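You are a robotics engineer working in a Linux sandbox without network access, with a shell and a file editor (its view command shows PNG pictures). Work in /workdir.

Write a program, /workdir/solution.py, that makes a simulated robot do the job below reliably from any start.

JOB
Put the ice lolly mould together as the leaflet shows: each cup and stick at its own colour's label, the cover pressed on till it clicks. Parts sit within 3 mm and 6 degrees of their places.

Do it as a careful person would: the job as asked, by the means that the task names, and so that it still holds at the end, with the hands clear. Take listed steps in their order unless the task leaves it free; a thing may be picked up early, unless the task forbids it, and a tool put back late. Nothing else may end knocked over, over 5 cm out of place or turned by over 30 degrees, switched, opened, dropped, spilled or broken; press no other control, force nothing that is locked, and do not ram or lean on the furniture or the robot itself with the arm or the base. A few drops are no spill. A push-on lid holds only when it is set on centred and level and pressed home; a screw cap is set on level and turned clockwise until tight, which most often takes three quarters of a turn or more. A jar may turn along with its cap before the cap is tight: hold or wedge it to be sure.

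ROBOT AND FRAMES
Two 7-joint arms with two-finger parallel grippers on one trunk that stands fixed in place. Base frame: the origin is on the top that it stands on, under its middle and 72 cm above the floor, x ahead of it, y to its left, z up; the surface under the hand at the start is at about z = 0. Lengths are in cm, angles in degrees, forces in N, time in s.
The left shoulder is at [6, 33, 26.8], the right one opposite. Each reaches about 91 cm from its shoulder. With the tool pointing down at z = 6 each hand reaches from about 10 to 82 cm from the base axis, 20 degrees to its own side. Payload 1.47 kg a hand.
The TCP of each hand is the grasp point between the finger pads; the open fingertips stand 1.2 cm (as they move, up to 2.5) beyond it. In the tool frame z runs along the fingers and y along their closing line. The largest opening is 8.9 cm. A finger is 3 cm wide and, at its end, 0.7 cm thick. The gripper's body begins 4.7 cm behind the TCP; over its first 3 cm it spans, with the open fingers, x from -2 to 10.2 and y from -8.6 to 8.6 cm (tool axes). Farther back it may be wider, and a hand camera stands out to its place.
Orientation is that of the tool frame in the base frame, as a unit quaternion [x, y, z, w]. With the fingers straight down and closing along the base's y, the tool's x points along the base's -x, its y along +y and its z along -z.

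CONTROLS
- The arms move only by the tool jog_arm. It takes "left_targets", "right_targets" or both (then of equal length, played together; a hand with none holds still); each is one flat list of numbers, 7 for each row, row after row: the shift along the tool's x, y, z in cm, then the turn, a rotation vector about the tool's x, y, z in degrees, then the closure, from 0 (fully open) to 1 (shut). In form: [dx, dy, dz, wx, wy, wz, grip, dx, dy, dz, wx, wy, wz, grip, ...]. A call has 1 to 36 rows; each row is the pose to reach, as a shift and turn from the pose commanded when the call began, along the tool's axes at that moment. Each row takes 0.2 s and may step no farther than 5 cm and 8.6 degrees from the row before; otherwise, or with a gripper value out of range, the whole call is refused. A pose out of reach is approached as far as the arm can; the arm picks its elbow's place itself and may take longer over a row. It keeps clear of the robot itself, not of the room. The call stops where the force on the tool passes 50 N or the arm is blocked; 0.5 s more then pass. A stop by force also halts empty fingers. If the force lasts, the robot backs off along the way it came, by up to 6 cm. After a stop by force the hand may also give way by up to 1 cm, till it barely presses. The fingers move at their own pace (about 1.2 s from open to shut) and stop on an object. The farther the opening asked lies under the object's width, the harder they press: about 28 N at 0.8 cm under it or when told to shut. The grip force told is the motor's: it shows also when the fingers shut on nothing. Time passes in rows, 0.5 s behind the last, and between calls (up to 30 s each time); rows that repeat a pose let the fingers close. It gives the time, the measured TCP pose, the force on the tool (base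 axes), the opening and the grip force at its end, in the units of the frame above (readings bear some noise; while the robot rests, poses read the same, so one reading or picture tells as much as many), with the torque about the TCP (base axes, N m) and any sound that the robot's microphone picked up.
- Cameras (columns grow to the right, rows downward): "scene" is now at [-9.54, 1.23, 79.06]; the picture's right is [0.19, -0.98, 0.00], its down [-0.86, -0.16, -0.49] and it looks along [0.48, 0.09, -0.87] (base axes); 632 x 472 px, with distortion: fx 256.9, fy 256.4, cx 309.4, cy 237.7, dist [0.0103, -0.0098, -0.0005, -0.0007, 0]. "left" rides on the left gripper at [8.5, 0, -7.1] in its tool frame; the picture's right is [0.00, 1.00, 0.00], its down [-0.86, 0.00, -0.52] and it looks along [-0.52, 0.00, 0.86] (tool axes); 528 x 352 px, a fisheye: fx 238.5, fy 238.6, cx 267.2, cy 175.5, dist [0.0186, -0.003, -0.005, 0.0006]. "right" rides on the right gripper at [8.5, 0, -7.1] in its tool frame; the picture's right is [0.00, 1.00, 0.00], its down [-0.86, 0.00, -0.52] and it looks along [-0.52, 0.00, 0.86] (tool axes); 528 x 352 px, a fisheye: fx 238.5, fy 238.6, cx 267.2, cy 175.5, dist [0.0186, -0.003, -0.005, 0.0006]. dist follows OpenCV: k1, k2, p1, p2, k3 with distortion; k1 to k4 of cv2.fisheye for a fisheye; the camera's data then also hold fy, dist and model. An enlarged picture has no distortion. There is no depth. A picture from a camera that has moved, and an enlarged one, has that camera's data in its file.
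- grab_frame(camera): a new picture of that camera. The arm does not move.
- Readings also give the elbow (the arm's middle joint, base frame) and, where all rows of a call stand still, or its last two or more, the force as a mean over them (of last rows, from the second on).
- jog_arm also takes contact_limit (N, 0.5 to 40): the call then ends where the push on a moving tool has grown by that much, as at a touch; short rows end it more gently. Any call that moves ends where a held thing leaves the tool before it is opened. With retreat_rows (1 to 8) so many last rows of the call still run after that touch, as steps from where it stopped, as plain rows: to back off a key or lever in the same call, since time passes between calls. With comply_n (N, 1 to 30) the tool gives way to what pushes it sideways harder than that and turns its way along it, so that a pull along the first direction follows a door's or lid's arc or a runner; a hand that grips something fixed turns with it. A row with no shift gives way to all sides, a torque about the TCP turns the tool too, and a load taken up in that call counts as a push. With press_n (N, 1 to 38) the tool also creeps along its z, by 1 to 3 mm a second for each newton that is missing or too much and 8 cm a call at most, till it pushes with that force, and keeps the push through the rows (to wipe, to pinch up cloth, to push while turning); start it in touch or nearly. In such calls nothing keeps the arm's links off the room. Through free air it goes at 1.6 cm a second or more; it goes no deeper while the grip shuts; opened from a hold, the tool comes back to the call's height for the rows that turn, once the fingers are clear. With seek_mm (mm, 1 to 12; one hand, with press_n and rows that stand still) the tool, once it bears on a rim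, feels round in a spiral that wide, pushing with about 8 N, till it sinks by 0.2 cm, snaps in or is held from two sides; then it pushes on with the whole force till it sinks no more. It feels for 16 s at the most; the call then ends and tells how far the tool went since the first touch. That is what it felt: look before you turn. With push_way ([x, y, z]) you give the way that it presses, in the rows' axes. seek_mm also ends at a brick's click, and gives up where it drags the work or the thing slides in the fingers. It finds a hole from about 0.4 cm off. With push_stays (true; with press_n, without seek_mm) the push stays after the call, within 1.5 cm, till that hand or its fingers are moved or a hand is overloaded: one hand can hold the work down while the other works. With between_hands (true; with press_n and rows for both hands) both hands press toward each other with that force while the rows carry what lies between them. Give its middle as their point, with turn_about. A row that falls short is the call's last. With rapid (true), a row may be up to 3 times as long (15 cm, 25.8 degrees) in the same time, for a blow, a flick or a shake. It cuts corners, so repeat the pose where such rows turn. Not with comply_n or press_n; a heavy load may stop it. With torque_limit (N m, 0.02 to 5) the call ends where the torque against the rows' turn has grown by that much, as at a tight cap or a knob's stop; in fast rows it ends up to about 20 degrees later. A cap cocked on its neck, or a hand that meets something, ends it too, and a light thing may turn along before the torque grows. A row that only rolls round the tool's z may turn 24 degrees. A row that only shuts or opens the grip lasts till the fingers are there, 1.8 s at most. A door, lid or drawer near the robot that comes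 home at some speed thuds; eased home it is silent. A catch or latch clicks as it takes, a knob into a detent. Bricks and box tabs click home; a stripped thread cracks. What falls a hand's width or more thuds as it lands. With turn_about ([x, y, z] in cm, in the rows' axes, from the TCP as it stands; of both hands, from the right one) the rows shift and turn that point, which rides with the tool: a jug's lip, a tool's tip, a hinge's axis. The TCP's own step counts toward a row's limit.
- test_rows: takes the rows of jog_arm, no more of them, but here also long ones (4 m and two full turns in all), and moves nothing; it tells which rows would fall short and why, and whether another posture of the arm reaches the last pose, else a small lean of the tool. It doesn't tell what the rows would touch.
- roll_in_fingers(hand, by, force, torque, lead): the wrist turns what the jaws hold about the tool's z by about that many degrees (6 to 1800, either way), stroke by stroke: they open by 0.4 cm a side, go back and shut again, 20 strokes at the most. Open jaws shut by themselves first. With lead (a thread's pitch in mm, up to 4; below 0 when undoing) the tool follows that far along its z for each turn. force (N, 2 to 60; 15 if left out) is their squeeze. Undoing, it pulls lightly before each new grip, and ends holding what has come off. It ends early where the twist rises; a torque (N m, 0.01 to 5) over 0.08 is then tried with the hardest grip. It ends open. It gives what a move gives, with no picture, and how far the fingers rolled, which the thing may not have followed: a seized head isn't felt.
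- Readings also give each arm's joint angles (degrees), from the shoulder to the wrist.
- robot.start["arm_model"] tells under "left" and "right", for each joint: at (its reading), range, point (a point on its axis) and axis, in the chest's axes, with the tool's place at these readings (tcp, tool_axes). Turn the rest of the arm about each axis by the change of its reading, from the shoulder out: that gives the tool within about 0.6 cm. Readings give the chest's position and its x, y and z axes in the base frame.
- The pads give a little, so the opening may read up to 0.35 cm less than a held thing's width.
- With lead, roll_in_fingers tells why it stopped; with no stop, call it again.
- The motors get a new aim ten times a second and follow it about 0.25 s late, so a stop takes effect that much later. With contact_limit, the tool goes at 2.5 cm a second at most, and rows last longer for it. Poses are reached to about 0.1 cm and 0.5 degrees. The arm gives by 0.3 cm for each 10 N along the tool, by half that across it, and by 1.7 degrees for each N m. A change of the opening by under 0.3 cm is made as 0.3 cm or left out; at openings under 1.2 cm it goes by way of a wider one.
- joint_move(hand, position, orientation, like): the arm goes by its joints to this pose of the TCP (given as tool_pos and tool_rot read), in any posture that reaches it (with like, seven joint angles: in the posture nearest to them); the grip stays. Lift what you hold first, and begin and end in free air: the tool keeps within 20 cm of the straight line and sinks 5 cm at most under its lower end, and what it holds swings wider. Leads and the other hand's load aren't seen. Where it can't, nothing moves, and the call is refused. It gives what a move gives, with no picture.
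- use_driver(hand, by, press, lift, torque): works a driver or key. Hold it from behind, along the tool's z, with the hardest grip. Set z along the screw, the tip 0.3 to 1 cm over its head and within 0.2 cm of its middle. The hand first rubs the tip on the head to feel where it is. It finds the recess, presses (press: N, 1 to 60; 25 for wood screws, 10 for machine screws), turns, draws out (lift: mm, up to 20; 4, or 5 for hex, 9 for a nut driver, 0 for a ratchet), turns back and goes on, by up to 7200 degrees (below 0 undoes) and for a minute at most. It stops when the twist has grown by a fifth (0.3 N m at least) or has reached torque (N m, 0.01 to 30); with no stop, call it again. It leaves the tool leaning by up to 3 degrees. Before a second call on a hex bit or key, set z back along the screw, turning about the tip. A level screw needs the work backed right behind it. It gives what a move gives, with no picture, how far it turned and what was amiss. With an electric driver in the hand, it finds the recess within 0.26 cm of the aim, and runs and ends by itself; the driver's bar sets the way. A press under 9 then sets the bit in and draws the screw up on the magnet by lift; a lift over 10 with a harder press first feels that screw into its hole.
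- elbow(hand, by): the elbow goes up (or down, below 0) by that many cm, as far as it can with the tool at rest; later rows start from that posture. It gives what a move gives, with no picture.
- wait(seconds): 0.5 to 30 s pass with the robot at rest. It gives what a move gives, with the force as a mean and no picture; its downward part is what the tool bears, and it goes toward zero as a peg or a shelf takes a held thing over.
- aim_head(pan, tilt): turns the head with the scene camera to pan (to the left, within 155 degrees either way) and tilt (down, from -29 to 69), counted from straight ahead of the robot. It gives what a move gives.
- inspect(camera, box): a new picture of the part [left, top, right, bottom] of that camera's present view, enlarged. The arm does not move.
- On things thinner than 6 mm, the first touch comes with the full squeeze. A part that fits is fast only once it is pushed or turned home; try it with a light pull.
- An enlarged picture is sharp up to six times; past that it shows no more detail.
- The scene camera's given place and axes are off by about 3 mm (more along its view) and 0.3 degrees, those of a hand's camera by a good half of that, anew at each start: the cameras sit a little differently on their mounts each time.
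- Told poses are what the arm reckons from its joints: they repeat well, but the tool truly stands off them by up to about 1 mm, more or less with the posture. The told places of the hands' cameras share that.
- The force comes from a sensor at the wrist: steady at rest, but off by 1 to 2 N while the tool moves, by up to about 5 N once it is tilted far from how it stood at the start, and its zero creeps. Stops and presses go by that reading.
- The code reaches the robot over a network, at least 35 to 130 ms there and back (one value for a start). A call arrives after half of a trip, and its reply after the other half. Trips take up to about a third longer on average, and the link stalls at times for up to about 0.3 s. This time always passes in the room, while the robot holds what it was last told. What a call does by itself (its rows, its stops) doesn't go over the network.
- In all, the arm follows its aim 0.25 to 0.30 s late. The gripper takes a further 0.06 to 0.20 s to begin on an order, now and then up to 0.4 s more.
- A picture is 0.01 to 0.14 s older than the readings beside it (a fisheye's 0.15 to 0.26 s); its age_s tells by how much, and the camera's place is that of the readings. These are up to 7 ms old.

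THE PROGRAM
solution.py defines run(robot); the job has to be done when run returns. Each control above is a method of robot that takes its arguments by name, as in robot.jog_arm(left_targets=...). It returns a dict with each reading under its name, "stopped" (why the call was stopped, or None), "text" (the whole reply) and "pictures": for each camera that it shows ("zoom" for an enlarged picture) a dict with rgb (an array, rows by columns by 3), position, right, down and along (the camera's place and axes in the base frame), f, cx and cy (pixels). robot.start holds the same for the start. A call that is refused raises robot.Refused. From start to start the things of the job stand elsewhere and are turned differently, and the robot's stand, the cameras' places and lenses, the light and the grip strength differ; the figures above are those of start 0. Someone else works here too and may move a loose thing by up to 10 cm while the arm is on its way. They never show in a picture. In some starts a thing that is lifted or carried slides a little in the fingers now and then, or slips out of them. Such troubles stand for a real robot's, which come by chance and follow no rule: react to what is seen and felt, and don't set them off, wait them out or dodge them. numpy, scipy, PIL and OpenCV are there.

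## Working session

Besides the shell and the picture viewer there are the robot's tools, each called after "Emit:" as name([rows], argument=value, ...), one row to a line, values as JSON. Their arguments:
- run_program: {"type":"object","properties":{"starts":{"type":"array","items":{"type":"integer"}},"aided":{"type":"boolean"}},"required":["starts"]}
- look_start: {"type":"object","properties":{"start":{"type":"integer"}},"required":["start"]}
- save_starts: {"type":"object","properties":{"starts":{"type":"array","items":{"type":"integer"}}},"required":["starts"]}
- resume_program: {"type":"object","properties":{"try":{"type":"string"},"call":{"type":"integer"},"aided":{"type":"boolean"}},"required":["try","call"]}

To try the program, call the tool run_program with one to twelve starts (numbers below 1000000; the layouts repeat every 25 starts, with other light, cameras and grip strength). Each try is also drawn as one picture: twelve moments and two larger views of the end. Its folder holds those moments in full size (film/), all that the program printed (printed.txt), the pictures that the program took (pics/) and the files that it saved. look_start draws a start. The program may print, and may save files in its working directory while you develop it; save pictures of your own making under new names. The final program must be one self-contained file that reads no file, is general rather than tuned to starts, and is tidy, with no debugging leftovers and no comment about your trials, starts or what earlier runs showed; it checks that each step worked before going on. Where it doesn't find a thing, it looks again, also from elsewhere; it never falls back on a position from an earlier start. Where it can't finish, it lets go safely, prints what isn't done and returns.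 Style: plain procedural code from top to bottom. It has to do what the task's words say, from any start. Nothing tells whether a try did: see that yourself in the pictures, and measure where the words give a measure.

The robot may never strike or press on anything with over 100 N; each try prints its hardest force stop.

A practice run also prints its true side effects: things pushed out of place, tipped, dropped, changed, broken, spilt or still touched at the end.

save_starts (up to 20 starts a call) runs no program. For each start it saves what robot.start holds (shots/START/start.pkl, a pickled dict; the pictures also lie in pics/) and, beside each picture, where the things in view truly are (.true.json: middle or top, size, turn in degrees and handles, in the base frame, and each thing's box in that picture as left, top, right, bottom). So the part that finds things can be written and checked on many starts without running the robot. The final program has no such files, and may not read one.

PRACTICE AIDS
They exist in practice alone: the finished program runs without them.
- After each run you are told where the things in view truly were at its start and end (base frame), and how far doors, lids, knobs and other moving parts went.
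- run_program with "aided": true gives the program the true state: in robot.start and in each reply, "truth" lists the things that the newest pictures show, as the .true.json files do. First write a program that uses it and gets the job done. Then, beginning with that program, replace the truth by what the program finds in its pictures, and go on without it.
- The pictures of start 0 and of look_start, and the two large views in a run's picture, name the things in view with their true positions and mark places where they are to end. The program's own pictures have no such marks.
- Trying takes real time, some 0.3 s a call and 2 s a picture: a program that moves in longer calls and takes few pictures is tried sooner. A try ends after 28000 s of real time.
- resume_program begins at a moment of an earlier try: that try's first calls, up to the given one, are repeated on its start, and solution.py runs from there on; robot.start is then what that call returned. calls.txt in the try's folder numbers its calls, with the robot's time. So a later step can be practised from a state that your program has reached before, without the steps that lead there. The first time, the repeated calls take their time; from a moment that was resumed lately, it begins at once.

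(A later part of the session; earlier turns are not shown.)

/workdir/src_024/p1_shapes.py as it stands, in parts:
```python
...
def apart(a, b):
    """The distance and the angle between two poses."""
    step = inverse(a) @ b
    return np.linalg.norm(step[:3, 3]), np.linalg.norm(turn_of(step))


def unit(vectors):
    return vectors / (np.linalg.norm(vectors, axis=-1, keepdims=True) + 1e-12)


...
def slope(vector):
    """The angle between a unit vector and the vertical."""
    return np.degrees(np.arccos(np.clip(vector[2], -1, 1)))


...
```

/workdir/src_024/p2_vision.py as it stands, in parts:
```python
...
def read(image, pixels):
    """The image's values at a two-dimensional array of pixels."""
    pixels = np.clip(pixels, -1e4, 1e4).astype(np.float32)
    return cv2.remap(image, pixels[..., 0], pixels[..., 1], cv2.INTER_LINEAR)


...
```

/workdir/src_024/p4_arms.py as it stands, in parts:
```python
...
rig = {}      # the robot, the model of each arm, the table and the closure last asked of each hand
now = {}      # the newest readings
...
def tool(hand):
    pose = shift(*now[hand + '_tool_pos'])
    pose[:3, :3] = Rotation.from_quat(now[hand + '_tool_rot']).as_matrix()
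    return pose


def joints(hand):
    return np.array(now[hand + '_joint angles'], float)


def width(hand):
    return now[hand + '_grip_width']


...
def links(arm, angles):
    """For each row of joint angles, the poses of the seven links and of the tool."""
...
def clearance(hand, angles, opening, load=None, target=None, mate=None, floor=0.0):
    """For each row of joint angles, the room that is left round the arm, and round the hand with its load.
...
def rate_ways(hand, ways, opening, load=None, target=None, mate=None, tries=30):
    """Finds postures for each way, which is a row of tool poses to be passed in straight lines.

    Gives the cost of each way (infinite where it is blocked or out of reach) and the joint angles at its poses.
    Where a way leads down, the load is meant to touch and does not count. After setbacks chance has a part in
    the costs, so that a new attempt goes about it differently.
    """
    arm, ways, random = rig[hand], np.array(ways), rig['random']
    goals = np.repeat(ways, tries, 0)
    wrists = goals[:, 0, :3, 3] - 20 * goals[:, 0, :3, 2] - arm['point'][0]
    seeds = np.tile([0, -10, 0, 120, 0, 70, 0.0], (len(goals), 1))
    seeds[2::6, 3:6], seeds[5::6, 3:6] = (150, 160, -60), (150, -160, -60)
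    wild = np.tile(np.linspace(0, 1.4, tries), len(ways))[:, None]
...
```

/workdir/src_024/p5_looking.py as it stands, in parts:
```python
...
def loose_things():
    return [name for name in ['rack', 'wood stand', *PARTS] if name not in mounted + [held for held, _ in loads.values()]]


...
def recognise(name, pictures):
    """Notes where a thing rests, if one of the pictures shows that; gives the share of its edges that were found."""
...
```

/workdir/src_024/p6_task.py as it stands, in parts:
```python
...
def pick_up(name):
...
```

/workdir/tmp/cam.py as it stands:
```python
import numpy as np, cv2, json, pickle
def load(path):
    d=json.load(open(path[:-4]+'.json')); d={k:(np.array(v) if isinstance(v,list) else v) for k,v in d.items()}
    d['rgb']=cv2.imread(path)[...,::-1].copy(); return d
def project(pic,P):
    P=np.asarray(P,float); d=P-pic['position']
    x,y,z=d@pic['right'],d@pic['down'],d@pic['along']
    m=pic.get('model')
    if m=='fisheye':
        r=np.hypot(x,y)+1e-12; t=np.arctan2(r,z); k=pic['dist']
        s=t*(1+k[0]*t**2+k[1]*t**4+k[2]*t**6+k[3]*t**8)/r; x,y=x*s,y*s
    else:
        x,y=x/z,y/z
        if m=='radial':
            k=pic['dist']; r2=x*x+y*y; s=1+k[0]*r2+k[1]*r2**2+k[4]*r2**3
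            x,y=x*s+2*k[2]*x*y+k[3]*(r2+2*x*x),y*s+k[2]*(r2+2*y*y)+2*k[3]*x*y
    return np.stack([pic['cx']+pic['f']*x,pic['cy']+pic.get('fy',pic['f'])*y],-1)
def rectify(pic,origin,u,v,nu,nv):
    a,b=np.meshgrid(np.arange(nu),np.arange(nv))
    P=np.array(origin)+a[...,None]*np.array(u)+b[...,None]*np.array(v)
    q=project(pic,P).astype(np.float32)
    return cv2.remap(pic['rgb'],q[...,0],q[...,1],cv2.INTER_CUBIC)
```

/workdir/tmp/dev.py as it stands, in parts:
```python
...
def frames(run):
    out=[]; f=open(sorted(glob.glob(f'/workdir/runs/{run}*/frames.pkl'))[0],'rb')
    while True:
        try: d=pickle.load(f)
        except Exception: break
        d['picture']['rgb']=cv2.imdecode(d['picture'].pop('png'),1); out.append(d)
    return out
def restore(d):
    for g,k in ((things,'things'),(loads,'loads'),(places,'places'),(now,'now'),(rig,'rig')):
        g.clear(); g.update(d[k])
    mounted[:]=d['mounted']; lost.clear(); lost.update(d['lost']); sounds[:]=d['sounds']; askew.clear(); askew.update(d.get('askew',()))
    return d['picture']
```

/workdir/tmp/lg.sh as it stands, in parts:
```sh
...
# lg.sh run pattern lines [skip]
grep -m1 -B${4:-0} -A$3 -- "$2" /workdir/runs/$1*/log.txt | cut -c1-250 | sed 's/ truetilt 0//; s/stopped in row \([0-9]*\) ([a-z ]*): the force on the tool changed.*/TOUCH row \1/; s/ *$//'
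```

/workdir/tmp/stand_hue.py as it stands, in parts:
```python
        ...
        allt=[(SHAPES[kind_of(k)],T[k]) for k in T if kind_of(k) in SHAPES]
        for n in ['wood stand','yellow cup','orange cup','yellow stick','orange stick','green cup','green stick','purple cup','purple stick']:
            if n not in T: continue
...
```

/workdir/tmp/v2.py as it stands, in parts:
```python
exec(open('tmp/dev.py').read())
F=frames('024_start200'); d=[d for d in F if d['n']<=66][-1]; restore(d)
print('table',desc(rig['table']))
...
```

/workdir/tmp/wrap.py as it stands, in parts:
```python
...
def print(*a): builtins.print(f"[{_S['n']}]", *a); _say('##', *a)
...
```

```bash
cd /workdir && export OMP_NUM_THREADS=1; cat > tmp/v3.py <<'E'
exec(open('tmp/dev.py').read())
np.set_printoptions(precision=1,suppress=True,linewidth=200)
F=frames('024_start200'); P=[d for d in F if 64<=d['n']<=66]
restore(P[-1]); pictures=[d['picture'] for d in P]
shares={n:recognise(n,pictures) for n in loose_things()}
print(shares, rig['setbacks'])
def put(hand,q):
    p=links(rig[hand],q[None])[0,7]
    now[hand+'_joint angles']=list(q); now[hand+'_tool_pos']=list(p[:3,3]); now[hand+'_tool_rot']=Rotation.from_matrix(p[:3,:3]).as_quat(); rig[hand]['aim']=p
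def swing(hand,q):
    qs=np.linspace(joints(hand),q,9)
    print('swing',hand,q,links(rig[hand],q[None])[0,7,:3,3],clearance(hand,qs,width(hand))[0]); put(hand,q)
def set_opening(*a): raise SystemExit
pick_up('purple cup')
E
python tmp/v3.py; grep -n "^10[0-3] " runs/023_start106/log.txt | cut -c1-200;  grep -n "^12[0-3] " runs/024_start206/log.txt | cut -c1-200
```

```text
{'rack': 0.9375, 'wood stand': 0.9157894736842105, 'purple cup': 0.8823529411764706, 'green cup': 1.0, 'orange cup': 1.0, 'cover': 0.9473684210526315, 'yellow stick': 0.9772727272727273, 'purple stick': 1.0, 'green stick': 0.8681318681318682, 'orange stick': 1.0} 1
swing left [-54.4 -15.1  -0.2  30.2  -0.1 134.9  83. ] [16.3 47.6 74. ] [17.3 17.3 17.3 17.3 17.3 17.3 17.3 17.3 17.3]
swing left [-90. -15.   0.  30.   0. 135.  83.] [ 6.  50.8 74. ] [17.3 17.3 17.3 17.3 17.3 17.3 17.3 17.3 17.3]
swing right [  8.4 -19.8  11.4  73.7 -19.5  81.9 -99.2] [ 45.6 -24.3  71.5] [3.6 3.6 2.7 2.8 3.5 4.  3.9 3.3 2.9]
swing right [  18.9  -25.    22.6  117.5  -40.5   28.6 -107.8] [46.   1.7 55.4] [2.9 2.8 2.8 3.1 3.4 3.7 4.  4.4 4.7]
swing right [ 44.6  -7.5  30.6  98.6 -37.8  45.4 -98. ] [26.9 22.3 52.9] [4.7 4.1 3.5 2.8 2.4 2.5 3.  3.8 4.9]
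swing right [  45.8   -0.7   -4.5   83.    -4.7   73.6 -127.5] [48.4  1.9 49.1] [4.9 4.5 4.1 3.7 3.3 2.9 2.5 2.1 1.7]
swing right [  77.5    9.2   -8.6  118.4   -8.3   32.  -151.6] [27.7 20.3 19.9] [1.7 2.7 3.8 4.9 5.3 5.4 5.4 5.5 5.6]
swing right [  85.     6.5    0.4  126.2  -14.9   29.  -160.5] [11.6 20.8 16.9] [5.6 4.8 3.8 3.1 2.7 2.6 2.9 3.1 3.4]
190:100 t174 joint_move left (34.40 63.70 60.47 yaw -6.3 tilt 157.0) w 7.45 F [-1.3, -0.1, 0.5] q [-9, -1, -50, 58, 21, 111, -56] dq 9  
191:101 t176 joint_move left (53.22 50.32 62.98 yaw 16.4 tilt 130.5) w 7.45 F [-1.3, -0.7, 1.1] q [14, -4, -50, 71, 40, 86, -26] dq 4  
192:102 t181 joint_move left (64.86 17.58 61.72 yaw 45.8 tilt 94.3) w 7.45 F [-0.5, -0.8, 0.4] q [138, -36, -105, 52, -162, -42, -108] dq 241  
193:103 t188 joint_move left (45.14 -3.12 33.78 yaw -173.1 tilt 120.8) w 7.45 F [0.0, -0.9, 0.5] q [91, -14, -36, 125, 118, -14, 94] dq 1  
283:120 t223 jog_arm left (34.67 10.32 17.25 yaw -50.6 tilt 180.0) w 4.56 F [0.1, 0.0, -0.1] q [46, -16, -7, 143, -2, 53, -10]   
285:121 t227 joint_move left (43.53 -3.56 17.20 yaw -57.9 tilt 137.2) w 4.56 F [0.2, 1.1, -0.1] q [44, 2, -3, 148, -11, -13, -1] dq 4  
286:122 t229 joint_move left (37.16 -8.21 25.20 yaw -61.6 tilt 94.5) w 4.56 F [0.4, 2.0, -0.1] q [111, 58, -76, 150, -12, -90, 56] dq 72  
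287:123 t231 jog_arm right (22.75 -39.07 73.94 yaw 100.2 tilt 150.2) w 7.57 F [0.1, 0.0, 0.2] q [-18, -14, 0, 28, -1, 136, -123]   
```

```bash
cd /workdir && export OMP_NUM_THREADS=1; cat > tmp/v4.py <<'E'
exec(open('tmp/dev.py').read())
import re
np.set_printoptions(precision=1,suppress=True,linewidth=200)
F=frames('024_start200'); restore(F[0])
def info(hand,a,b):
    qs=np.linspace(a,b,21); P=links(rig[hand],qs)[:,7]; p=P[:,:3,3]
    d=unit(p[-1]-p[0]); dev=np.linalg.norm(np.cross(p-p[0],d),axis=1).max()
    return round(min(p[0,2],p[-1,2])-p[:,2].min(),1), round(dev,1)
print(info('right',[-2,-13,0,26,2,137,-91],[8.4,-19.8,11.4,73.7,-19.5,81.9,-99.2]))
print(rig['right']['range'])
for f in sorted(glob.glob('runs/0[12]*/log.txt')):
    for l in open(f):
        m=re.match(r'(\d+) REFUSED joint_move (\w+) (\[.*?\]) -> (\[.*?\]) (.*)',l)
        if m: print(f[5:-8],m[1],m[2],m[3],m[4],info(m[2],eval(m[3]),eval(m[4])),m[5][-62:])
E
python tmp/v4.py
```

```text
(np.float64(0.0), np.float64(3.2))
[[-175.  175.]
 [-116.  118.]
 [-175.  175.]
 [  -3.  181.]
 [-175.  175.]
 [ -95.  178.]
 [-175.  175.]]
016_start15 98 right [6, -28, 25, 26, -22, 120, -147] [8, -39, 53, 18, -44, 108, -149] (np.float64(0.0), np.float64(1.3)) [ -9.1 -24.9  90.9] ed: it found no way there; nothing moved
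016_start23 36 right [-1, -10, 27, 47, 36, 128, -58] [-5, -6, 55, 65, 73, 121, 34] (np.float64(1.2), np.float64(2.4)) [ 3.1  6.2 67.9] ed: it found no way there; nothing moved
017_start28 55 right [8, -15, 1, 31, 1, 135, 57] [25, -11, 8, 64, -5, 76, 4] (np.float64(0.0), np.float64(3.6)) [45.6 -8.6 73.2] ed: it found no way there; nothing moved
017_start28 58 right [21, -11, 11, 64, -4, 77, 4] [41, -6, 15, 98, -11, 18, -48] (np.float64(0.0), np.float64(4.3)) [39.7 19.7 61.9] ed: it found no way there; nothing moved
017_start39 172 right [8, 4, 3, 141, 52, 107, -132] [-6, 25, 20, 165, 115, 134, -112] (np.float64(0.0), np.float64(5.6)) [31.3 -6.3 29.6] ed: it found no way there; nothing moved
017_start39 173 right [8, 4, 3, 141, 52, 107, -132] [1, 15, 11, 153, 84, 120, -122] (np.float64(0.0), np.float64(1.6)) [23.5 -3.7 28.5] ed: it found no way there; nothing moved
017_start43 203 left [55, 16, -24, 113, 70, 94, -92] [65, 21, -26, 155, 134, 130, 13] (np.float64(0.0), np.float64(4.9)) [25.7 -7.1 28.3] ed: it found no way there; nothing moved
017_start43 205 left [57, 18, -22, 134, 101, 111, -40] [65, 21, -26, 155, 134, 130, 13] (np.float64(0.0), np.float64(0.6)) [25.7 -7.1 28.3] ed: it found no way there; nothing moved
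017_start43 269 right [54, 22, 9, 100, -64, 101, -76] [60, 22, 2, 127, -115, 117, -37] (np.float64(0.0), np.float64(3.3)) [48.6 -2.5 35.2] ed: it found no way there; nothing moved
017_start43 271 right [58, 22, 4, 114, -89, 109, -57] [60, 22, 2, 127, -115, 117, -37] (np.float64(0.0), np.float64(0.8)) [48.6 -2.5 35.2] ed: it found no way there; nothing moved
023_start106 99 left [-18, 0, -62, 45, 0, 135, -85] [18, -4, -54, 71, 40, 86, -25] (np.float64(0.8), np.float64(6.9)) [53.2 50.3 63. ] ed: it found no way there; nothing moved
023_start106 115 left [109, -24, -26, 152, 106, -27, 133] [95, -27, -28, 152, 56, 13, 113] (np.float64(0.0), np.float64(2.1)) [23.1 -9.1 25.3] ed: it found no way there; nothing moved
023_start158 121 right [1, -29, 12, 23, 13, 89, -97] [-6, -41, 21, 14, 35, 43, -47] (np.float64(0.0), np.float64(4.5)) [-34.8 -14.8 101.9] ed: it found no way there; nothing moved
024_start202 193 right [74, 40, -6, 80, -44, 103, 65] [82, 29, -11, 114, -88, 122, 89] (np.float64(0.0), np.float64(2.5)) [41.6 -1.3 34.6] ed: it found no way there; nothing moved
024_start202 208 right [84, 32, -8, 168, -128, 151, 118] [52, 21, -6, 127, -85, 146, 120] (np.float64(0.0), np.float64(4.0)) [ 41.  -24.3  40.6] ed: it found no way there; nothing moved
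024_start206 283 left [2, 35, 36, 108, 18, 104, -147] [-26, 35, 26, 136, 57, 126, -157] (np.float64(0.0), np.float64(3.0)) [27.4 13.4 27.7] ed: it found no way there; nothing moved
024_start208 212 right [15, -26, 30, 33, 33, 151, 154] [32, 11, 65, 44, -8, 160, 165] (np.float64(0.0), np.float64(1.9)) [11.2 -9.4 57.9] ed: it found no way there; nothing moved
024_start208 214 right [22, -7, 49, 38, 12, 156, 159] [32, 11, 65, 44, -8, 160, 165] (np.float64(0.0), np.float64(0.5)) [11.2 -9.4 57.9] ed: it found no way there; nothing moved
024_start208 216 right [25, 2, 58, 41, 2, 158, 162] [32, 11, 65, 44, -8, 160, 165] (np.float64(0.0), np.float64(0.2)) [11.2 -9.4 57.9] ed: it found no way there; nothing moved
024_start208 446 right [3, -6, 62, 14, 24, 154, 155] [35, -3, 79, 13, 45, 168, 152] (np.float64(0.0), np.float64(3.2)) [ -7.6 -29.7  66.8] ed: it found no way there; nothing moved
024_start208 448 right [16, -5, 71, 13, 37, 161, 153] [35, -3, 79, 13, 45, 168, 152] (np.float64(0.0), np.float64(0.8)) [ -7.6 -29.7  66.8] ed: it found no way there; nothing moved
024_start208 449 right [16, -5, 71, 13, 37, 161, 153] [25, -4, 75, 13, 41, 165, 153] (np.float64(0.0), np.float64(0.2)) [ -7.4 -25.3  67.1] ed: it found no way there; nothing moved
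```

```bash
cd /workdir && export OMP_NUM_THREADS=1; cat > tmp/v5.py <<'E'
exec(open('tmp/dev.py').read())
import re
np.set_printoptions(precision=1,suppress=True,linewidth=220)
F=frames('024_start200'); restore(F[0])
ok=[];bad=[]
for f in sorted(glob.glob('runs/0[12]*/log.txt')):
    prev={}
    for l in open(f):
        m=re.match(r'(\d+) REFUSED joint_move (\w+) (\[.*?\]) -> (\[.*?\]) (.*)',l)
        if m: bad.append((f[5:-8],m[1],m[2],np.array(eval(m[3]),float),np.array(eval(m[4]),float)))
        m=re.match(r'(\d+) t\d+ (joint_move|jog_arm) (\w+) .* q (\[.*?\]) (?:dq (\d+))?',l)
        if m:
            q=np.array(eval(m[4]),float)
            if m[5] and m[3] in prev: ok.append((f[5:-8],m[1],m[3],prev[m[3]],q,int(m[5])))
            prev[m[3]]=q
bad.append(('a','69','right',np.array([-2,-13,0,26,2,137,-91.]),np.array([8.4,-19.8,11.4,73.7,-19.5,81.9,-99.2])))
def feat(hand,a,b):
    qs=np.linspace(a,b,21); P=links(rig[hand],qs)[:,7]; p=P[:,:3,3]
    ang=np.array([apart(P[0],x)[1] for x in P]); tilt=[slope(x[:3,2]) for x in P]
    return np.array([np.linalg.norm(p[-1]-p[0]),np.linalg.norm(p-np.linspace(p[0],p[-1],21),axis=1).max(),p[:,2].max()-max(p[0,2],p[-1,2]),ang[-1],tilt[0],tilt[-1],np.abs(b-a).max(),p[-1,2]])
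X=np.array([np.r_[o[3][1:6],o[4][1:6]] for o in ok])
for b in bad:
    if b[4][5]>100: continue
    print('BAD',b[0],b[1],b[2],b[3],b[4],feat(*b[2:5]))
    d=np.abs(X-np.r_[b[3][1:6],b[4][1:6]]).sum(1)
    for k in np.argsort(d)[:4]: o=ok[k]; print('    ',o[0],o[1],o[2],o[3],o[4],o[5],feat(*o[2:5]))
FF=np.array([feat(*o[2:5]) for o in ok[::3]])
print(np.percentile(FF,[0,1,10,50,90,99,100],axis=0))
E
python tmp/v5.py
```

```text
BAD 017_start28 55 right [  8. -15.   1.  31.   1. 135.  57.] [ 25. -11.   8.  64.  -5.  76.   4.] [ 30.1   3.7   1.3  75.6 151.  128.8  59.   73.8]
     017_start29 136 left [-18. -16.   0.  32.  -2. 134.  24.] [  0. -10.   7.  64.  -1. 107.  52.] 1 [ 26.9   3.1   0.   14.3 150.  161.   32.   62.1]
     017_start28 20 left [ -17.  -15.    0.   30.   -2.  135. -137.] [-22.  -5.   8.  71.  -1.  99.   0.] 6 [ 32.6   3.5   0.  132.8 150.  165.  137.   55.6]
     012_start6 47 right [ -1. -15.   0.  30.   0. 135. 136.] [ 20. -11.   3.  64.   1. 107. 144.] 2 [ 25.6   3.    0.   20.3 149.9 159.9  34.   62.7]
     016_start16 11 left [ -17.  -16.    0.   32.   -2.  134. -140.] [ -4.  -3.   8.  70.   0.  97. -59.] 8 [ 36.1   4.5   0.   61.8 150.  164.1  81.   55.2]
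BAD 017_start28 58 right [ 21. -11.  11.  64.  -4.  77.   4.] [ 41.  -6.  15.  98. -11.  18. -48.] [ 30.6   4.4   0.   77.5 129.9 109.9  59.   61.5]
     017_start28 59 right [ 21. -11.  11.  64.  -4.  77.   4.] [ 28.  -8.  16.  80.  -6.  48. -23.] 3 [ 15.8   1.    0.   39.  129.9 119.9  29.   68.6]
     017_start28 60 right [ 28.  -8.  16.  80.  -6.  48. -23.] [ 36.  -6.  21.  98. -10.  18. -49.] 6 [ 17.3   1.2   0.   40.  119.9 110.1  30.   61.3]
     024_start206 400 right [37.  2.  9. 60. -7. 80. -6.] [40.  4. 13. 92. -4. 66. 23.] 10 [ 26.9   1.9   0.   29.2 141.5 161.7  32.   38.8]
     017_start29 137 left [  0. -10.   7.  64.  -1. 107.  52.] [18. -5. 14. 96.  0. 79. 79.] 2 [ 30.4   3.    0.   11.  161.  170.   32.   40.5]
BAD 023_start106 99 left [-18.   0. -62.  45.   0. 135. -85.] [ 18.  -4. -54.  71.  40.  86. -25.] [ 43.9   6.9   0.   50.5 179.9 130.5  60.   63. ]
     023_start106 100 left [-18.   0. -62.  45.   0. 135. -85.] [ -9.  -1. -50.  58.  21. 111. -56.] 9 [ 23.2   2.1   0.   22.7 179.9 157.4  29.   60.1]
     023_start106 101 left [ -9.  -1. -50.  58.  21. 111. -56.] [ 14.  -4. -50.  71.  40.  86. -26.] 4 [ 22.9   1.5   0.   32.6 157.4 130.5  30.   63.2]
     024_start202 390 right [ 19.   0. -38.  45.   0. 135. -54.] [ 30.  -3. -22.  77.   9. 104.  -3.] 2 [ 26.2   2.8   0.   23.8 179.9 170.   51.   49. ]
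     024_start202 381 right [ 35.   0. -44.  45.  -1. 135. 126.] [ 51.  -2. -21.  88.   0.  93.  36.] 6 [ 35.3   5.    0.  129.7 179.3 178.8  90.   41.7]
BAD 023_start106 115 left [109. -24. -26. 152. 106. -27. 133.] [ 95. -27. -28. 152.  56.  13. 113.] [  9.3   3.2   0.2  64.8 137.5 129.8  50.   25.6]
     023_start106 116 left [109. -24. -26. 152. 106. -27. 133.] [103. -26. -28. 152.  80.  -7. 123.] 1 [  7.6   0.8   0.   33.3 137.5 128.   26.   25. ]
     023_start106 117 left [103. -26. -28. 152.  80.  -7. 123.] [ 93. -27. -27. 152.  58.  14. 112.] 2 [  2.4   0.8   0.2  30.7 128.  129.5  22.   25.5]
     017_start39 322 right [ 36. -32. -28. 156. 107. -48. -15.] [ 53. -24. -26. 158.  51. -34.  -9.] 5 [ 28.6   4.8   0.   70.8 137.3 115.3  56.   30.8]
     011_start0 227 left [ 67. -18.  14. 158.  77. -40. -42.] [ 50. -19.  11. 127.  59.  10. -40.] 1 [ 23.2   3.    0.   32.4 116.9 113.8  50.   46.5]
BAD 023_start158 121 right [  1. -29.  12.  23.  13.  89. -97.] [ -6. -41.  21.  14.  35.  43. -47.] [ 41.8   4.5   2.2  78.   85.1  38.6  50.  101.9]
     023_start158 122 right [  1. -29.  12.  23.  13.  89. -97.] [ -1. -36.  18.  20.  21.  65. -72.] 3 [ 21.5   1.2   0.   39.6  85.1  56.5  25.  103.8]
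     023_start158 123 right [ -1. -36.  18.  20.  21.  65. -72.] [ -5. -41.  25.  15.  30.  42. -46.] 6 [ 20.9   1.1   0.3  41.   56.5  38.5  26.  102.1]
     023_start158 124 right [ -5. -41.  25.  15.  30.  42. -46.] [ 13. -22.  25.  41.  23.  63. -58.] 2 [48.8  6.9  4.8 54.4 38.5 85.8 26.  99.6]
     016_start0 219 right [ 50.  -4.  10.  51.  -1.  66. -35.] [ 39. -16.  16.  29.   6.  67. -46.] 8 [ 34.3   2.6   0.   34.5 113.1  81.1  22.  102.8]
BAD a 69 right [ -2. -13.   0.  26.   2. 137. -91.] [  8.4 -19.8  11.4  73.7 -19.5  81.9 -99.2] [ 23.7   3.2   0.6  33.3 150.1 130.7  55.1  71.4]
     016_start0 176 right [   7.  -16.    0.   31.   -4.  134. -148.] [  25.  -21.    8.   74.   -2.   97. -111.] 0 [ 25.    3.2   0.   15.7 148.9 149.8  43.   65.1]
     024_start208 246 left [-20. -13.   0.  26.   0. 137.  48.] [-17. -10.   9.  74.   1. 102.  94.] 0 [ 30.    3.6   0.   37.9 150.  166.1  48.   56.3]
     024_start206 287 right [  8. -13.   0.  26.   2. 137.  65.] [ 39. -16.   0.  69.  -3. 103.  45.] 2 [ 24.6   3.5   0.   46.9 149.9 155.9  43.   63.8]
     024_start206 364 right [ -15.  -13.    0.   26.   -3.  137. -144.] [  18.  -13.    1.   73.   -7.  108. -136.] 1 [ 29.    4.4   0.   30.2 150.  166.3  47.   58. ]
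[[  0.    0.    0.    0.   26.7  26.7   0.   15.4]
 [  0.9   0.    0.    1.   78.8  80.9   3.   16.1]
 [ 10.5   0.6   0.    8.4 148.9 148.   25.   20.5]
 [ 21.3   1.7   0.   28.5 178.4 178.4  37.   41.3]
 [ 35.1   4.1   0.   78.  179.9 179.9  68.   73.8]
 [ 50.8   7.4   1.  140.8 179.9 179.9 135.7  78.4]
 [ 66.5  14.    2.4 179.9 180.  180.  178.  102.8]]
```

```bash
cd /workdir && export OMP_NUM_THREADS=1; cat >> tmp/v5.py <<'E'
print('-----')
D=np.array([np.abs(o[4]-o[3]) for o in ok]); 
B=np.array([np.abs(b[4]-b[3]) for b in bad])
for j in range(7): print(j,np.histogram(D[:,j],[0,15,30,40,45,50,60,75,400])[0],np.histogram(B[:,j],[0,15,30,40,45,50,60,75,400])[0])
def zturn(hand,a,b):
    P=links(rig[hand],np.array([a,b]))[:,7]; return np.degrees(np.arccos(np.clip(P[0,:3,2]@P[1,:3,2],-1,1)))
print(np.histogram([zturn(*o[2:5]) for o in ok],[0,10,20,30,40,50,60,200])[0]); print([round(zturn(*b[2:5])) for b in bad])
for o in ok:
    if abs(o[4][5]-o[3][5])>50: print(o[0],o[1],o[2],o[3],o[4],o[5],feat(*o[2:5]),round(zturn(*o[2:5])))
E
python tmp/v5.py | sed -n '/-----/,$p' | cut -c1-230 | head -70
```

```text
-----
0 [2704 1523  506   89   13    4    2    1] [15  5  3  0  0  0  0  0]
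1 [3497 1089  215   33    7    1    0    0] [20  2  1  0  0  0  0  0]
2 [4116  630   76   15    1    1    3    0] [17  5  1  0  0  0  0  0]
3 [1296 1053 1727  708   57    0    1    0] [11  6  3  2  1  0  0  0]
4 [4246  397  102   36   15   36    8    2] [5 6 4 4 0 2 2 0]
5 [1933 1761  818  207   55   45   21    2] [11  5  1  1  2  3  0  0]
6 [2718  699  305  170  133  197  181  439] [11  4  1  0  0  4  1  2]
[2771 1288  315  230  128   58   52]
[35, 51, 24, 30, 84, 45, 69, 35, 60, 30, 50, 28, 66, 58, 79, 77, 43, 20, 10, 20, 10, 6, 21]
011_start0 229 left [ 45. -22. -10. 119.  46.  27. -45.] [ 13. -19.  -5.  75.  22.  80. -43.] 0 [ 26.5   3.6   0.   28.8 113.9 130.6  53.   70.9] 23
011_start0 230 left [ 13. -19.  -5.  75.  22.  80. -43.] [-17. -15.   0.  30.  -2. 135. -41.] 3 [ 30.1   3.7   0.4  45.9 130.6 150.1  55.   74. ] 41
012_start2 175 right [ 38. -15.   5. 141.   2.  54. -58.] [  8.  21.  -3. 117.  50. 123.  30.] 2 [  9.5   7.2   0.  148.7 179.7  88.1  88.   26.2] 92
012_start6 232 right [52. 16. 16. 91. -6. 74. 48.] [ 21.  13.   3.  91. -13. 132. 100.] 1 [ 43.8   6.8   0.  111.1 178.7 123.   58.   33.8] 57
012_start7 165 right [ 36. -17.  30.  51.  -8.  76.  76.] [ 10. -17.   0.  33.   0. 133.  74.] 3 [ 35.8   7.1   0.   64.1 110.3 148.9  57.   74.2] 49
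015_start5 134 right [78. 29.  0. 69.  0. 82. 78.] [ 46.   0.  -6.  45.   0. 135.  78.] 6 [ 52.9   8.1   0.   38.  179.9 179.9  53.   61.1] 0
015_start5 234 left [ 37.  -8. -12. 164. -52. -56.  19.] [ 23.  -6. -13. 124. -36.   8.  20.] 5 [ 39.6   5.8   0.   60.2 106.7 124.7  64.   38.1] 59
015_start5 235 left [ 23.  -6. -13. 124. -36.   8.  20.] [ 15.  -3. -19.  85. -18.  71.  19.] 16 [ 27.    4.7   0.   49.1 124.7 148.4  63.   51. ] 36
015_start5 236 left [ 15.  -3. -19.  85. -18.  71.  19.] [  6.   0. -26.  45.   0. 135.  19.] 26 [ 26.2   3.1   0.   36.1 148.4 179.9  64.   61.1] 32
015_start9 80 right [56. 33.  7. 81. -4. 66. 59.] [ 15.  16.  -3. 116.  52. 119.  36.] 2 [ 31.5   8.6   0.   91.2 179.6  94.9  56.   28.1] 85
015_start9 195 left [ 69.  50.   7.  56.   4.  63. -39.] [ 39.  16. -19.  32. -12. 115.  -7.] 3 [ 76.5  13.4   0.   92.1 165.7 156.5  52.   62.3] 35
016_start16 158 right [ -1. -44.   2. 161.   2.  62.  -9.] [ 21. -26.   3. 163.  -2.   8.  -4.] 1 [ 20.2   2.7   0.   40.  179.  145.1  54.   19.8] 34
016_start16 159 right [ 21. -26.   3. 163.  -2.   8.  -4.] [ 42.  -7.   5. 166.  -9. -48.   4.] 4 [ 22.5   3.    0.   43.4 145.1 111.4  56.   25.4] 42
016_start17 152 right [ -8.   5.  -6. 104.   1.  64.  -6.] [ -2.  38.   2.  98.  58. 134.  38.] 1 [ 36.1   9.9   0.  114.2 173.   75.6  70.   27.8] 110
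016_start20 166 right [-11. -17.   0. 138.   1. -41.  16.] [-13. -11.  -1. 107.   0.  17.  11.] 1 [  7.8   1.9   0.   33.5  80.  113.1  58.   58.1] 33
016_start20 167 right [-13. -11.  -1. 107.   0.  17.  11.] [-14.  -6.  -3.  76.   0.  76.   5.] 3 [  8.9   1.9   0.   33.3 113.1 146.1  59.   59.3] 33
016_start20 168 right [-14.  -6.  -3.  76.   0.  76.   5.] [-15.   0.  -5.  45.   0. 135.   0.] 5 [ 20.4   1.3   0.   34.1 146.1 179.9  59.   61.1] 34
016_start22 224 left [ 67.  53.  22.  49. -18.  81.  54.] [52. 29.  7. 86. 16. 12. 30.] 1 [ 30.8   6.7   0.   56.9 179.5 126.   69.   33.8] 54
016_start23 212 right [ 46.  36.  15.  78. -10.  68.  64.] [ 45.  -5.  22.  64.  19. 137.  88.] 6 [ 55.3   5.8   0.   21.7 179.2 159.1  69.   55.5] 20
017_start28 61 right [ 36.  -6.  21.  98. -10.  18. -49.] [  73.   24.  -22.   82.    8.   76. -130.] 3 [ 35.8   6.    0.   93.9 110.1 178.9  81.   25.8] 70
017_start28 102 right [ 55.  23.   0.  81.   0.  76. 100.] [ 45.   0.  -5.  45.   0. 135. 100.] 5 [ 45.7   5.6   0.   15.  179.9 179.9  59.   61.1] 0
017_start29 107 left [ 16. -30.  23. 161.  -3. -17.  31.] [  5. -25.  16. 117.   0.  34.  27.] 1 [ 24.4   2.7   0.   21.5 115.7 126.6  51.   52.8] 18
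017_start35 43 left [ 12. -33.   1. 156.   1.  57.   4.] [  8.   9.   0. 112.  38. 111.  36.] 4 [ 16.7   2.3   0.   73.9 179.7 116.4  54.   27.4] 63
017_start35 135 left [-14. -17.  12. 150.  26. -22. -24.] [-19. -16.  10. 110.  17.  30. -23.] 3 [ 19.2   2.5   0.   16.5 112.4 123.2  52.   54.2] 16
017_start35 136 left [-19. -16.  10. 110.  17.  30. -23.] [-20. -16.   5.  70.   9.  83. -22.] 2 [ 21.2   2.4   0.   14.7 123.2 136.6  53.   70.1] 13
017_start35 137 left [-20. -16.   5.  70.   9.  83. -22.] [-22. -15.   0.  30.   2. 135. -22.] 2 [ 25.7   2.1   0.4  17.  136.6 150.   52.   74. ] 16
017_start35 238 right [54. 34. -2. 64.  2. 82.  6.] [ 62.   6.  32.  50.  -6. 142.  28.] 1 [ 50.4   6.5   0.   23.9 179.1 162.8  60.   55.6] 18
017_start37 258 left [ 18.   0. -38.  45.   0. 135. -82.] [ 33.  20.   5.  86.  -2.  74. -96.] 1 [ 59.8  11.3   0.   72.3 179.9 179.7  61.   25.9] 0
017_start43 548 right [-69. -51.  88. 136.  39. -11.   5.] [-78. -32. 114. 143. -17. -77.  34.] 2 [ 35.4   6.8   0.   73.8 105.4  90.3  66.   31.7] 74
017_start43 559 right [-66. -23.  99. 148. -16. -60.  24.] [-53. -20.  65. 109. -13.   6.  18.] 2 [ 34.8   4.8   0.   41.1  97.9 104.9  66.   56.5] 41
017_start43 560 right [-53. -20.  65. 109. -13.   6.  18.] [-42. -18.  33.  70.  -5.  70.   8.] 1 [ 32.5   4.4   0.   34.4 104.9 123.1  64.   74.4] 30
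017_start43 561 right [-42. -18.  33.  70.  -5.  70.   8.] [-30. -16.   0.  31.   0. 134.   0.] 1 [ 31.4   3.7   2.1  29.9 123.1 149.1  64.   74.3] 26
017_start43 637 left [ -4.  -1. -16.  46.   0. 134.  44.] [36. 30. 14. 71. -7. 80. 50.] 1 [ 66.5  14.    0.   63.4 179.  179.8  54.   26.5] 1
023_start106 102 left [ 14.  -4. -50.  71.  40.  86. -26.] [ 138.  -36. -105.   52. -162.  -42. -108.] 241 [ 34.9  37.1  28.9  90.9 130.5  93.8 202.   61.8] 41
023_start158 137 right [61. 28. 17. 91. -9. 63. -4.] [ 27.   3.   1.  68.  11. 129. -15.] 8 [ 50.6   8.3   0.   41.8 179.3 157.7  66.   48.9] 22
023_start158 144 right [  6. -16.  -1.  31.  -4. 135.  -2.] [ 22. -18.  25.  25. -19.  71. -17.] 7 [ 34.1   6.5   0.   84.5 150.1  77.   64.  103.8] 77
023_start158 177 left [  5.   0.   5.  45.   0. 135. 104.] [46. 22.  5. 88. -2. 70. 56.] 0 [ 55.1   9.7   0.   89.3 179.9 179.9  65.   23. ] 0
023_start163 265 left [ 16.   0. -36.  45.   0. 135.  83.] [41.  4. -3. 88. 18. 82. 18.] 1 [ 53.5  10.1   0.  122.3 179.9 161.3  65.   39.6] 19
023_start181 162 left [ 51.   2.   7.  67. -10. 124. -68.] [  77.    7.   20.  109.   -2.   64. -131.] 3 [ 44.9   6.7   0.  108.3 164.4 179.3  63.   22.9] 16
023_start195 168 right [  2. -12.   0. 160. -25. -85.  -6.] [ -2.  -8.  -1. 131. -18. -30.  -4.] 2 [21.2  2.1  0.  36.3 66.2 94.2 55.  50. ] 36
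023_start195 169 right [ -2.  -8.  -1. 131. -18. -30.  -4.] [-14.  -6.   5. 102. -11.  25.   0.] 5 [ 13.9   2.2   0.   34.8  94.2 120.5  55.   54.5] 33
023_start195 170 right [-14.  -6.   5. 102. -11.  25.   0.] [-17.  -3.   2.  74.  -6.  80.   3.] 2 [ 13.1   1.9   0.   33.9 120.5 150.5  55.   57. ] 31
023_start195 171 right [-17.  -3.   2.  74.  -6.  80.   3.] [-19.   0.  -1.  46.   0. 134.   6.] 1 [ 20.5   1.2   0.   30.5 150.5 179.9  54.   60.8] 30
024_start200 76 right [  68.   -8.   -4.  117.  -42.   91. -150.] [  76.    7.   10.  126.  -17.   29. -159.] 1 [ 41.5   4.5   0.   62.2 134.6 159.6  62.   16.6] 56
024_start200 79 right [  76.    6.   10.  126.  -17.   29. -159.] [ 50.   6. -13.  99.   4.  87. -71.] 7 [ 40.8   6.5   0.  153.6 158.6 167.8  88.   28.4] 32
024_start206 121 left [ 46. -16.  -7. 143.  -2.  53. -10.] [ 44.   2.  -3. 148. -11. -13.  -1.] 4 [ 16.2   2.7   0.   43.  179.6 137.2  66.   17.2] 43
024_start206 122 left [ 44.   2.  -3. 148. -11. -13.  -1.] [111.  58. -76. 150. -12. -90.  56.] 72 [ 11.5  11.8   0.   44.4 137.2  95.   77.   24.9] 44
024_start206 181 left [ 15. -48.   1. 162.   1.  66. -50.] [ 25. -27.   7. 158. -13.  11. -17.] 1 [ 22.1   3.4   0.   38.7 179.8 141.6  55.   23.7] 38
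024_start206 182 left [ 25. -27.   7. 158. -13.  11. -17.] [ 36.  -7.  12. 155. -28. -45.  16.] 1 [ 25.5   3.5   0.   50.9 141.6 106.3  56.   31.6] 50
024_start206 193 left [ 35. -20.   5. 162. -44. -43.  28.] [ 18. -18.   2. 118. -29.  16.  28.] 1 [ 41.5   5.9   0.   56.6 106.9 113.8  59.   53.9] 54
024_start206 194 left [ 18. -18.   2. 118. -29.  16.  28.] [  0. -17.   0.  75. -15.  75.  28.] 2 [ 31.5   5.    0.   44.1 113.8 130.9  59.   70.5] 31
024_start206 195 left [  0. -17.   0.  75. -15.  75.  28.] [-19. -16.   0.  31.   0. 134.  28.] 1 [ 27.9   3.6   0.5  24.6 130.9 149.   59.   74.3] 18
024_start206 229 right [ 14. -19.   5.  74.  12. 146.  22.] [ 17.  -9.   3. 101.  21.  94.  75.] 2 [ 29.1   1.6   0.   59.8 157.8 158.5  53.   39.3] 21
024_start208 107 left [-27. -45.  18. 157.   7.  75. 146.] [ 11. -26.  60. 141.  59.   7. 146.] 1 [ 52.3  12.4   0.   71.1 170.  129.9  68.   29.7] 58
024_start208 220 right [ 25.   2.  58.  41.   2. 158. 162.] [ 17.  20.  46.  61. -15. 105. 136.] 3 [ 39.6   3.5   0.   19.6 159.9 179.4  53.   44. ] 20
024_start208 309 right [-12.  -9.  71.  52.  57. 165.   3.] [ 29.   9.  38.  72.  27. 114.  82.] 1 [ 31.6   3.4   0.  104.6 139.7 146.3  79.   47.3] 28
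024_start208 310 right [ 29.   9.  38.  72.  27. 114.  82.] [ 71.  26.   5.  92.  -3.  62. 162.] 0 [ 34.4   2.6   0.   84.8 146.3 179.4  80.   17. ] 34
024_start208 581 right [   0.  -13.   34.   35.   69.   69. -139.] [  -6.  -32.    2.   51.   61.  124. -120.] 2 [ 25.    4.2   0.   60.3  85.5 132.4  55.   77.9] 53
024_start213 144 left [ 27. -43.  26. 152.  35.  20. 159.] [ 15. -26.  20. 129.  34.  71. 147.] 1 [  4.8   1.8   0.   41.6 130.  155.5  51.   32.3] 42
024_start213 145 left [ 15. -26.  20. 129.  34.  71. 147.] [  6.  -9.  12. 106.  32. 122. 135.] 1 [ 13.2   1.5   0.   39.7 155.5 131.5  51.   39.4] 39
```

```bash
cd /workdir && for p in "213 170" "219 260" "202 210" "206 99"; do set -- $p; echo "=== $p"; grep -n -B22 "^$2 t" runs/024_start$1/log.txt | grep -v "locate" | cut -c1-235 | sed 's/ truetilt 0//'; done
```

```text
=== 213 170
357-156 t305 joint_move right (39.79 -1.91 26.02 yaw 179.9 tilt 179.9) w 7.04 F [0.1, -0.3, 0.0] q [32, -3, 11, 115, 1, 68, -138] dq 1  
358-157 picture #40 right wide f 238
360---- pick_up green cup
361-158 t313 joint_move right (46.66 -7.37 17.58 yaw -178.5 tilt 174.2) w 7.04 F [0.1, -0.1, 0.5] q [18, 8, 17, 116, -8, 60, -142] dq 1  
362-159 t314 jog_arm right (46.67 -7.37 17.58 yaw -178.5 tilt 174.2) w 8.83 F [0.1, 0.1, 0.4] q [18, 8, 17, 116, -8, 60, -142]   
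363-160 picture #41 right wide f 238
366-161 t317 jog_arm right (46.58 -7.24 13.05 yaw -177.5 tilt 174.1) w 8.83 F [0.7, 0.0, 0.8] q [18, 12, 16, 119, -10, 53, -141]   
367-162 t319 jog_arm right (46.57 -7.19 8.61 yaw -177.5 tilt 174.1) w 8.83 F [0.3, 0.0, 0.4] q [19, 16, 16, 122, -13, 47, -139] guarded  
368-163 picture #42 right zoom f 791
369-      refit green cup (45.93 -4.07 2.18 yaw 0.5 tilt 84.1) share 0.79 moved 0.11 2.1 err 0.47 -0.42 -0.10 ang 113.6 truetilt 88
370-      refit green cup (45.93 -4.07 2.18 yaw 0.6 tilt 84.1) share 0.80 moved 0.11 2.0 err 0.47 -0.42 -0.10 ang 113.6 truetilt 88
371-164 t320 jog_arm right (46.58 -7.19 8.75 yaw -179.5 tilt 174.0) w 8.83 F [0.2, -0.2, 0.5] q [19, 16, 16, 121, -13, 47, -137]   
372-165 t323 jog_arm right (46.56 -7.65 4.15 yaw -179.6 tilt 174.0) w 8.83 F [0.5, 0.0, 0.5] q [19, 22, 14, 123, -16, 41, -135] guarded  
373-166 t324 jog_arm right (46.57 -7.64 4.18 yaw -179.4 tilt 174.0) w 7.76 F [0.4, 0.0, 0.6] q [19, 21, 15, 123, -16, 41, -135]   
374-167 t328 jog_arm right (46.54 -7.18 8.69 yaw -179.4 tilt 174.0) w 7.76 F [0.1, 0.0, -0.1] q [18, 16, 16, 121, -13, 47, -137] guarded  
375-168 t330 jog_arm right (46.50 -7.22 18.79 yaw -179.6 tilt 174.0) w 7.76 F [0.4, 0.2, -0.1] q [17, 7, 18, 115, -8, 62, -141]   
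376---- hand_over right
377---- set_down right
378-169 t332 joint_move right (41.48 13.33 20.00 yaw 133.8 tilt 176.3) w 7.76 F [0.5, 0.1, 0.1] q [43, 26, 11, 87, -2, 70, -80] dq 2  
379:170 t334 joint_move right (34.97 21.88 19.60 yaw 115.2 tilt 173.9) w 6.57 F [-5.3, 3.4, -0.2] q [55, 34, 7, 75, 2, 74, -55] dq 34 stopped (right hand): the held thing left the tool; the commanded pose ['heard: thud']
=== 219 260
535-248 t449 jog_arm right (52.09 -23.24 4.43 yaw 92.8 tilt 150.0) w 6.4 F [0.3, -0.4, 0.3] q [-7, 20, 10, 127, 42, 42, -125]   
536-249 t450 jog_arm right (52.08 -24.80 7.04 yaw 92.8 tilt 150.0) w 6.4 F [-0.1, -0.1, 0.4] q [-9, 17, 8, 127, 40, 46, -124]   
537-## Trying again: the fingers closed to 5.11 cm on the orange cup.
538-250 t452 jog_arm right (52.03 -24.85 16.95 yaw 92.7 tilt 150.2) w 6.4 F [0.2, -0.1, 0.0] q [-9, 6, 7, 123, 35, 59, -115]   
539---- mount orange cup
540---- pick_up orange cup
541-251 t456 joint_move right (52.14 -23.93 17.64 yaw 93.0 tilt 165.2) w 6.4 F [0.1, -0.1, 0.0] q [-4, 3, 9, 123, 18, 54, -98] dq 14  
542-252 t457 jog_arm right (52.14 -23.95 17.64 yaw 93.0 tilt 165.2) w 6.4 F [0.3, -0.1, 0.3] q [-4, 3, 9, 123, 18, 54, -98]   
543-253 picture #61 right wide f 238
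549-254 t460 jog_arm right (52.12 -23.95 12.98 yaw 90.0 tilt 165.1) w 6.4 F [0.2, -0.1, 0.1] q [-4, 7, 10, 127, 19, 46, -98]   
550-255 t462 jog_arm right (52.10 -23.95 8.61 yaw 90.0 tilt 165.1) w 6.4 F [0.0, -0.1, 0.1] q [-4, 12, 10, 129, 20, 40, -100] guarded  
551-256 picture #62 right zoom f 878
552-      refit orange cup (52.18 -18.31 1.11 yaw -89.9 tilt 85.3) share 0.99 moved 0.13 0.1 err -0.11 -0.10 -0.09 ang 0.4 truetilt 85
553-      refit orange cup (52.18 -18.31 1.11 yaw -89.9 tilt 85.3) share 0.99 moved 0.13 0.1 err -0.11 -0.10 -0.09 ang 0.4 truetilt 85
554-257 t464 jog_arm right (52.22 -23.98 8.80 yaw 90.0 tilt 165.1) w 6.4 F [0.2, -0.2, 0.0] q [-4, 12, 10, 129, 20, 40, -100]   
555-258 t466 jog_arm right (52.15 -22.80 4.42 yaw 90.0 tilt 165.1) w 6.4 F [0.3, -0.1, 0.1] q [-3, 18, 11, 129, 21, 33, -100] guarded  
556-259 t468 jog_arm right (52.15 -22.80 4.43 yaw 90.0 tilt 165.1) w 4.72 F [0.1, 0.1, 0.5] q [-3, 18, 11, 129, 21, 33, -100]   
557:260 t470 jog_arm right (52.23 -23.93 8.46 yaw 90.0 tilt 165.0) w 3.39 F [0.2, -0.2, 0.3] q [-4, 12, 10, 129, 20, 39, -100] guarded stopped in row 10 (right hand): the held thing left the tool; the comm 
=== 202 210
453-195 t354 joint_move right (41.62 -1.36 34.58 yaw 73.7 tilt 61.0) w 2.47 F [1.3, -5.7, -3.5] q [81, 29, -10, 114, -89, 122, 89] dq 1  
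454-196 t356 joint_move right (30.88 1.89 40.31 yaw 140.4 tilt 26.8) w 2.47 F [5.1, -9.7, -1.8] q [89, 18, -16, 149, -133, 141, 113] dq 0  
455-197 t358 joint_move right (30.70 -2.22 30.26 yaw 136.7 tilt 41.5) w 2.47 F [6.6, -10.4, -0.7] q [89, 26, -21, 166, -142, 143, 110] dq 1  
456-198 t359 jog_arm left (22.70 39.09 73.95 yaw -14.3 tilt 150.1) w 7.52 F [-0.2, 0.1, 1.1] q [-19, -15, 0, 30, -1, 135, -30]   
457-199 t362 joint_move left (39.55 24.55 60.08 yaw 9.5 tilt 162.6) w 7.52 F [-1.4, 1.5, 0.1] q [-2, -10, 2, 64, 19, 118, 19] dq 1  
458-200 t364 joint_move left (37.25 4.77 41.07 yaw 47.1 tilt 138.4) w 7.56 F [-1.6, 1.6, -0.9] q [5, -3, 14, 98, 39, 102, 69] dq 12  
459---- check_grip right left
460-201 picture #49 left zoom f 1058
461-      fit orange (30.30 -2.78 29.18 yaw 46.2 tilt 41.4) share 0.94 step [ 0.21 -0.07 -0.04] [ 0.3 -0.  -0.4] err 0.14 0.14 -0.07 ang 1.0 truetilt 42
462-      fit orange (30.30 -2.87 29.19 yaw 46.5 tilt 41.7) share 1.00 step [-0.05 -0.07 -0.04] [-0.5  0.2  0.2] err 0.12 0.08 -0.07 ang 0.5 truetilt 42
463-202 t365 jog_arm left (35.98 3.34 38.64 yaw 46.6 tilt 138.1) w 7.52 F [-1.8, 1.6, -0.4] q [6, -6, 15, 104, 40, 98, 68]   
464-203 t367 jog_arm left (34.15 1.40 35.68 yaw 46.7 tilt 138.2) w 7.52 F [-1.8, 1.7, -0.4] q [8, -8, 17, 111, 42, 92, 67] guarded  
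465-204 t369 jog_arm left (34.24 1.45 35.70 yaw 46.6 tilt 138.2) w 5.47 F [-2.4, 3.2, -0.1] q [8, -7, 17, 111, 41, 92, 67]   
466-205 t370 jog_arm right (30.72 -2.25 30.25 yaw 136.6 tilt 41.5) w 4.45 F [6.6, -10.1, -0.7] q [89, 26, -21, 166, -142, 143, 110]   
467-206 t371 jog_arm right (27.94 -5.08 25.79 yaw 136.7 tilt 41.6) w 4.48 F [6.5, -10.1, -0.7] q [80, 40, -4, 164, -122, 154, 123]   
468---- put_in left
469-207 t373 jog_arm right (27.98 -5.04 28.20 yaw 136.6 tilt 41.5) w 4.48 F [6.3, -10.2, -0.9] q [84, 32, -8, 168, -128, 151, 118]   
470-208 REFUSED joint_move right [84, 32, -8, 168, -128, 151, 118] -> [52, 21, -6, 127, -85, 146, 120] [ 41.  -24.3  40.6] ed: it found no way there; nothing moved
471-209 t374 joint_move right (36.98 -12.08 35.37 yaw 108.0 tilt 27.3) w 4.48 F [-10.8, 2.4, -12.5] q [69, 27, -7, 148, -107, 148, 120] dq 1 off [-0.64  0.73 -0.51] [-1.1  0.2  2.8]  
472-## Trying again: the right arm was stopped on its way: None.
473---- mount orange cup
474---- put_in left
475:210 t375 joint_move right (38.19 -16.98 36.06 yaw 97.2 tilt 26.1) w 4.45 F [4.8, -11.8, -1.4] q [62, 27, -6, 149, -104, 150, 119] dq 24 stopped (left hand): the held thing left the tool; the commanded pose  ['heard: thud, thud']
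=== 206 99
207---- pick_up purple cup
208-86 t161 joint_move left (43.96 37.48 49.71 yaw 49.9 tilt 177.7) w 6.51 F [0.4, -0.1, 0.1] q [-7, -10, -1, 82, 2, 108, 42] dq 2  
209-87 t163 joint_move left (43.86 28.50 33.66 yaw 55.3 tilt 177.7) w 6.51 F [0.1, -0.1, 0.2] q [1, -19, 4, 118, 4, 80, 59] dq 1  
210-88 t164 joint_move left (35.11 24.09 16.05 yaw 63.6 tilt 179.8) w 6.51 F [0.3, -0.2, 0.1] q [7, -28, 10, 155, 6, 54, 76] dq 1  
211-89 t165 jog_arm left (35.13 24.09 16.08 yaw 63.5 tilt 179.8) w 6.51 F [0.3, -0.2, 0.1] q [7, -28, 10, 155, 6, 54, 76]   
212-90 picture #22 left wide f 238
217-91 t168 jog_arm left (34.73 23.76 13.04 yaw 63.8 tilt 180.0) w 6.51 F [0.4, -0.2, 0.3] q [8, -26, 11, 158, 6, 47, 77]   
218-92 t171 jog_arm left (34.77 23.81 7.12 yaw 64.0 tilt 179.7) w 6.51 F [0.3, -0.1, 0.1] q [7, -15, 12, 162, 6, 32, 77] guarded  
219-93 picture #23 left zoom f 734
220-      refit purple cup (33.61 21.65 1.10 yaw 63.5 tilt 85.4) share 0.83 moved 0.09 0.3 err 0.55 0.76 -0.10 ang 170.4 truetilt 85
221-      refit purple cup (33.61 21.65 1.10 yaw 63.5 tilt 85.4) share 0.83 moved 0.09 0.3 err 0.55 0.76 -0.10 ang 170.4 truetilt 85
222-94 t172 jog_arm left (34.67 23.81 7.10 yaw 63.5 tilt 179.8) w 6.51 F [0.2, -0.1, 0.2] q [7, -15, 12, 162, 6, 32, 77]   
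223-95 t175 jog_arm left (34.69 23.81 2.56 yaw 63.5 tilt 179.8) w 6.51 F [0.3, 0.1, 0.1] q [6, -4, 13, 163, 3, 21, 79] guarded  
224-96 t176 jog_arm left (34.70 23.80 2.57 yaw 63.5 tilt 179.8) w 4.56 F [0.3, 0.0, 0.6] q [6, -5, 13, 164, 3, 21, 79]   
225-97 t179 jog_arm left (34.70 23.76 7.04 yaw 63.5 tilt 179.8) w 4.56 F [0.2, -0.2, -0.2] q [7, -15, 12, 162, 6, 32, 77] guarded  
226-98 t181 jog_arm left (34.72 23.77 17.25 yaw 63.5 tilt 179.8) w 4.56 F [0.3, -0.1, -0.1] q [7, -31, 10, 154, 6, 56, 76]   
227---- hand_over left
228:99 t184 joint_move left (31.29 21.38 16.22 yaw 29.8 tilt 162.4) w 3.39 F [0.3, 0.5, 0.0] q [9, -45, 6, 168, 26, 50, 29] dq 59 stopped (left hand): the held thing left the tool; the commanded pose  
```

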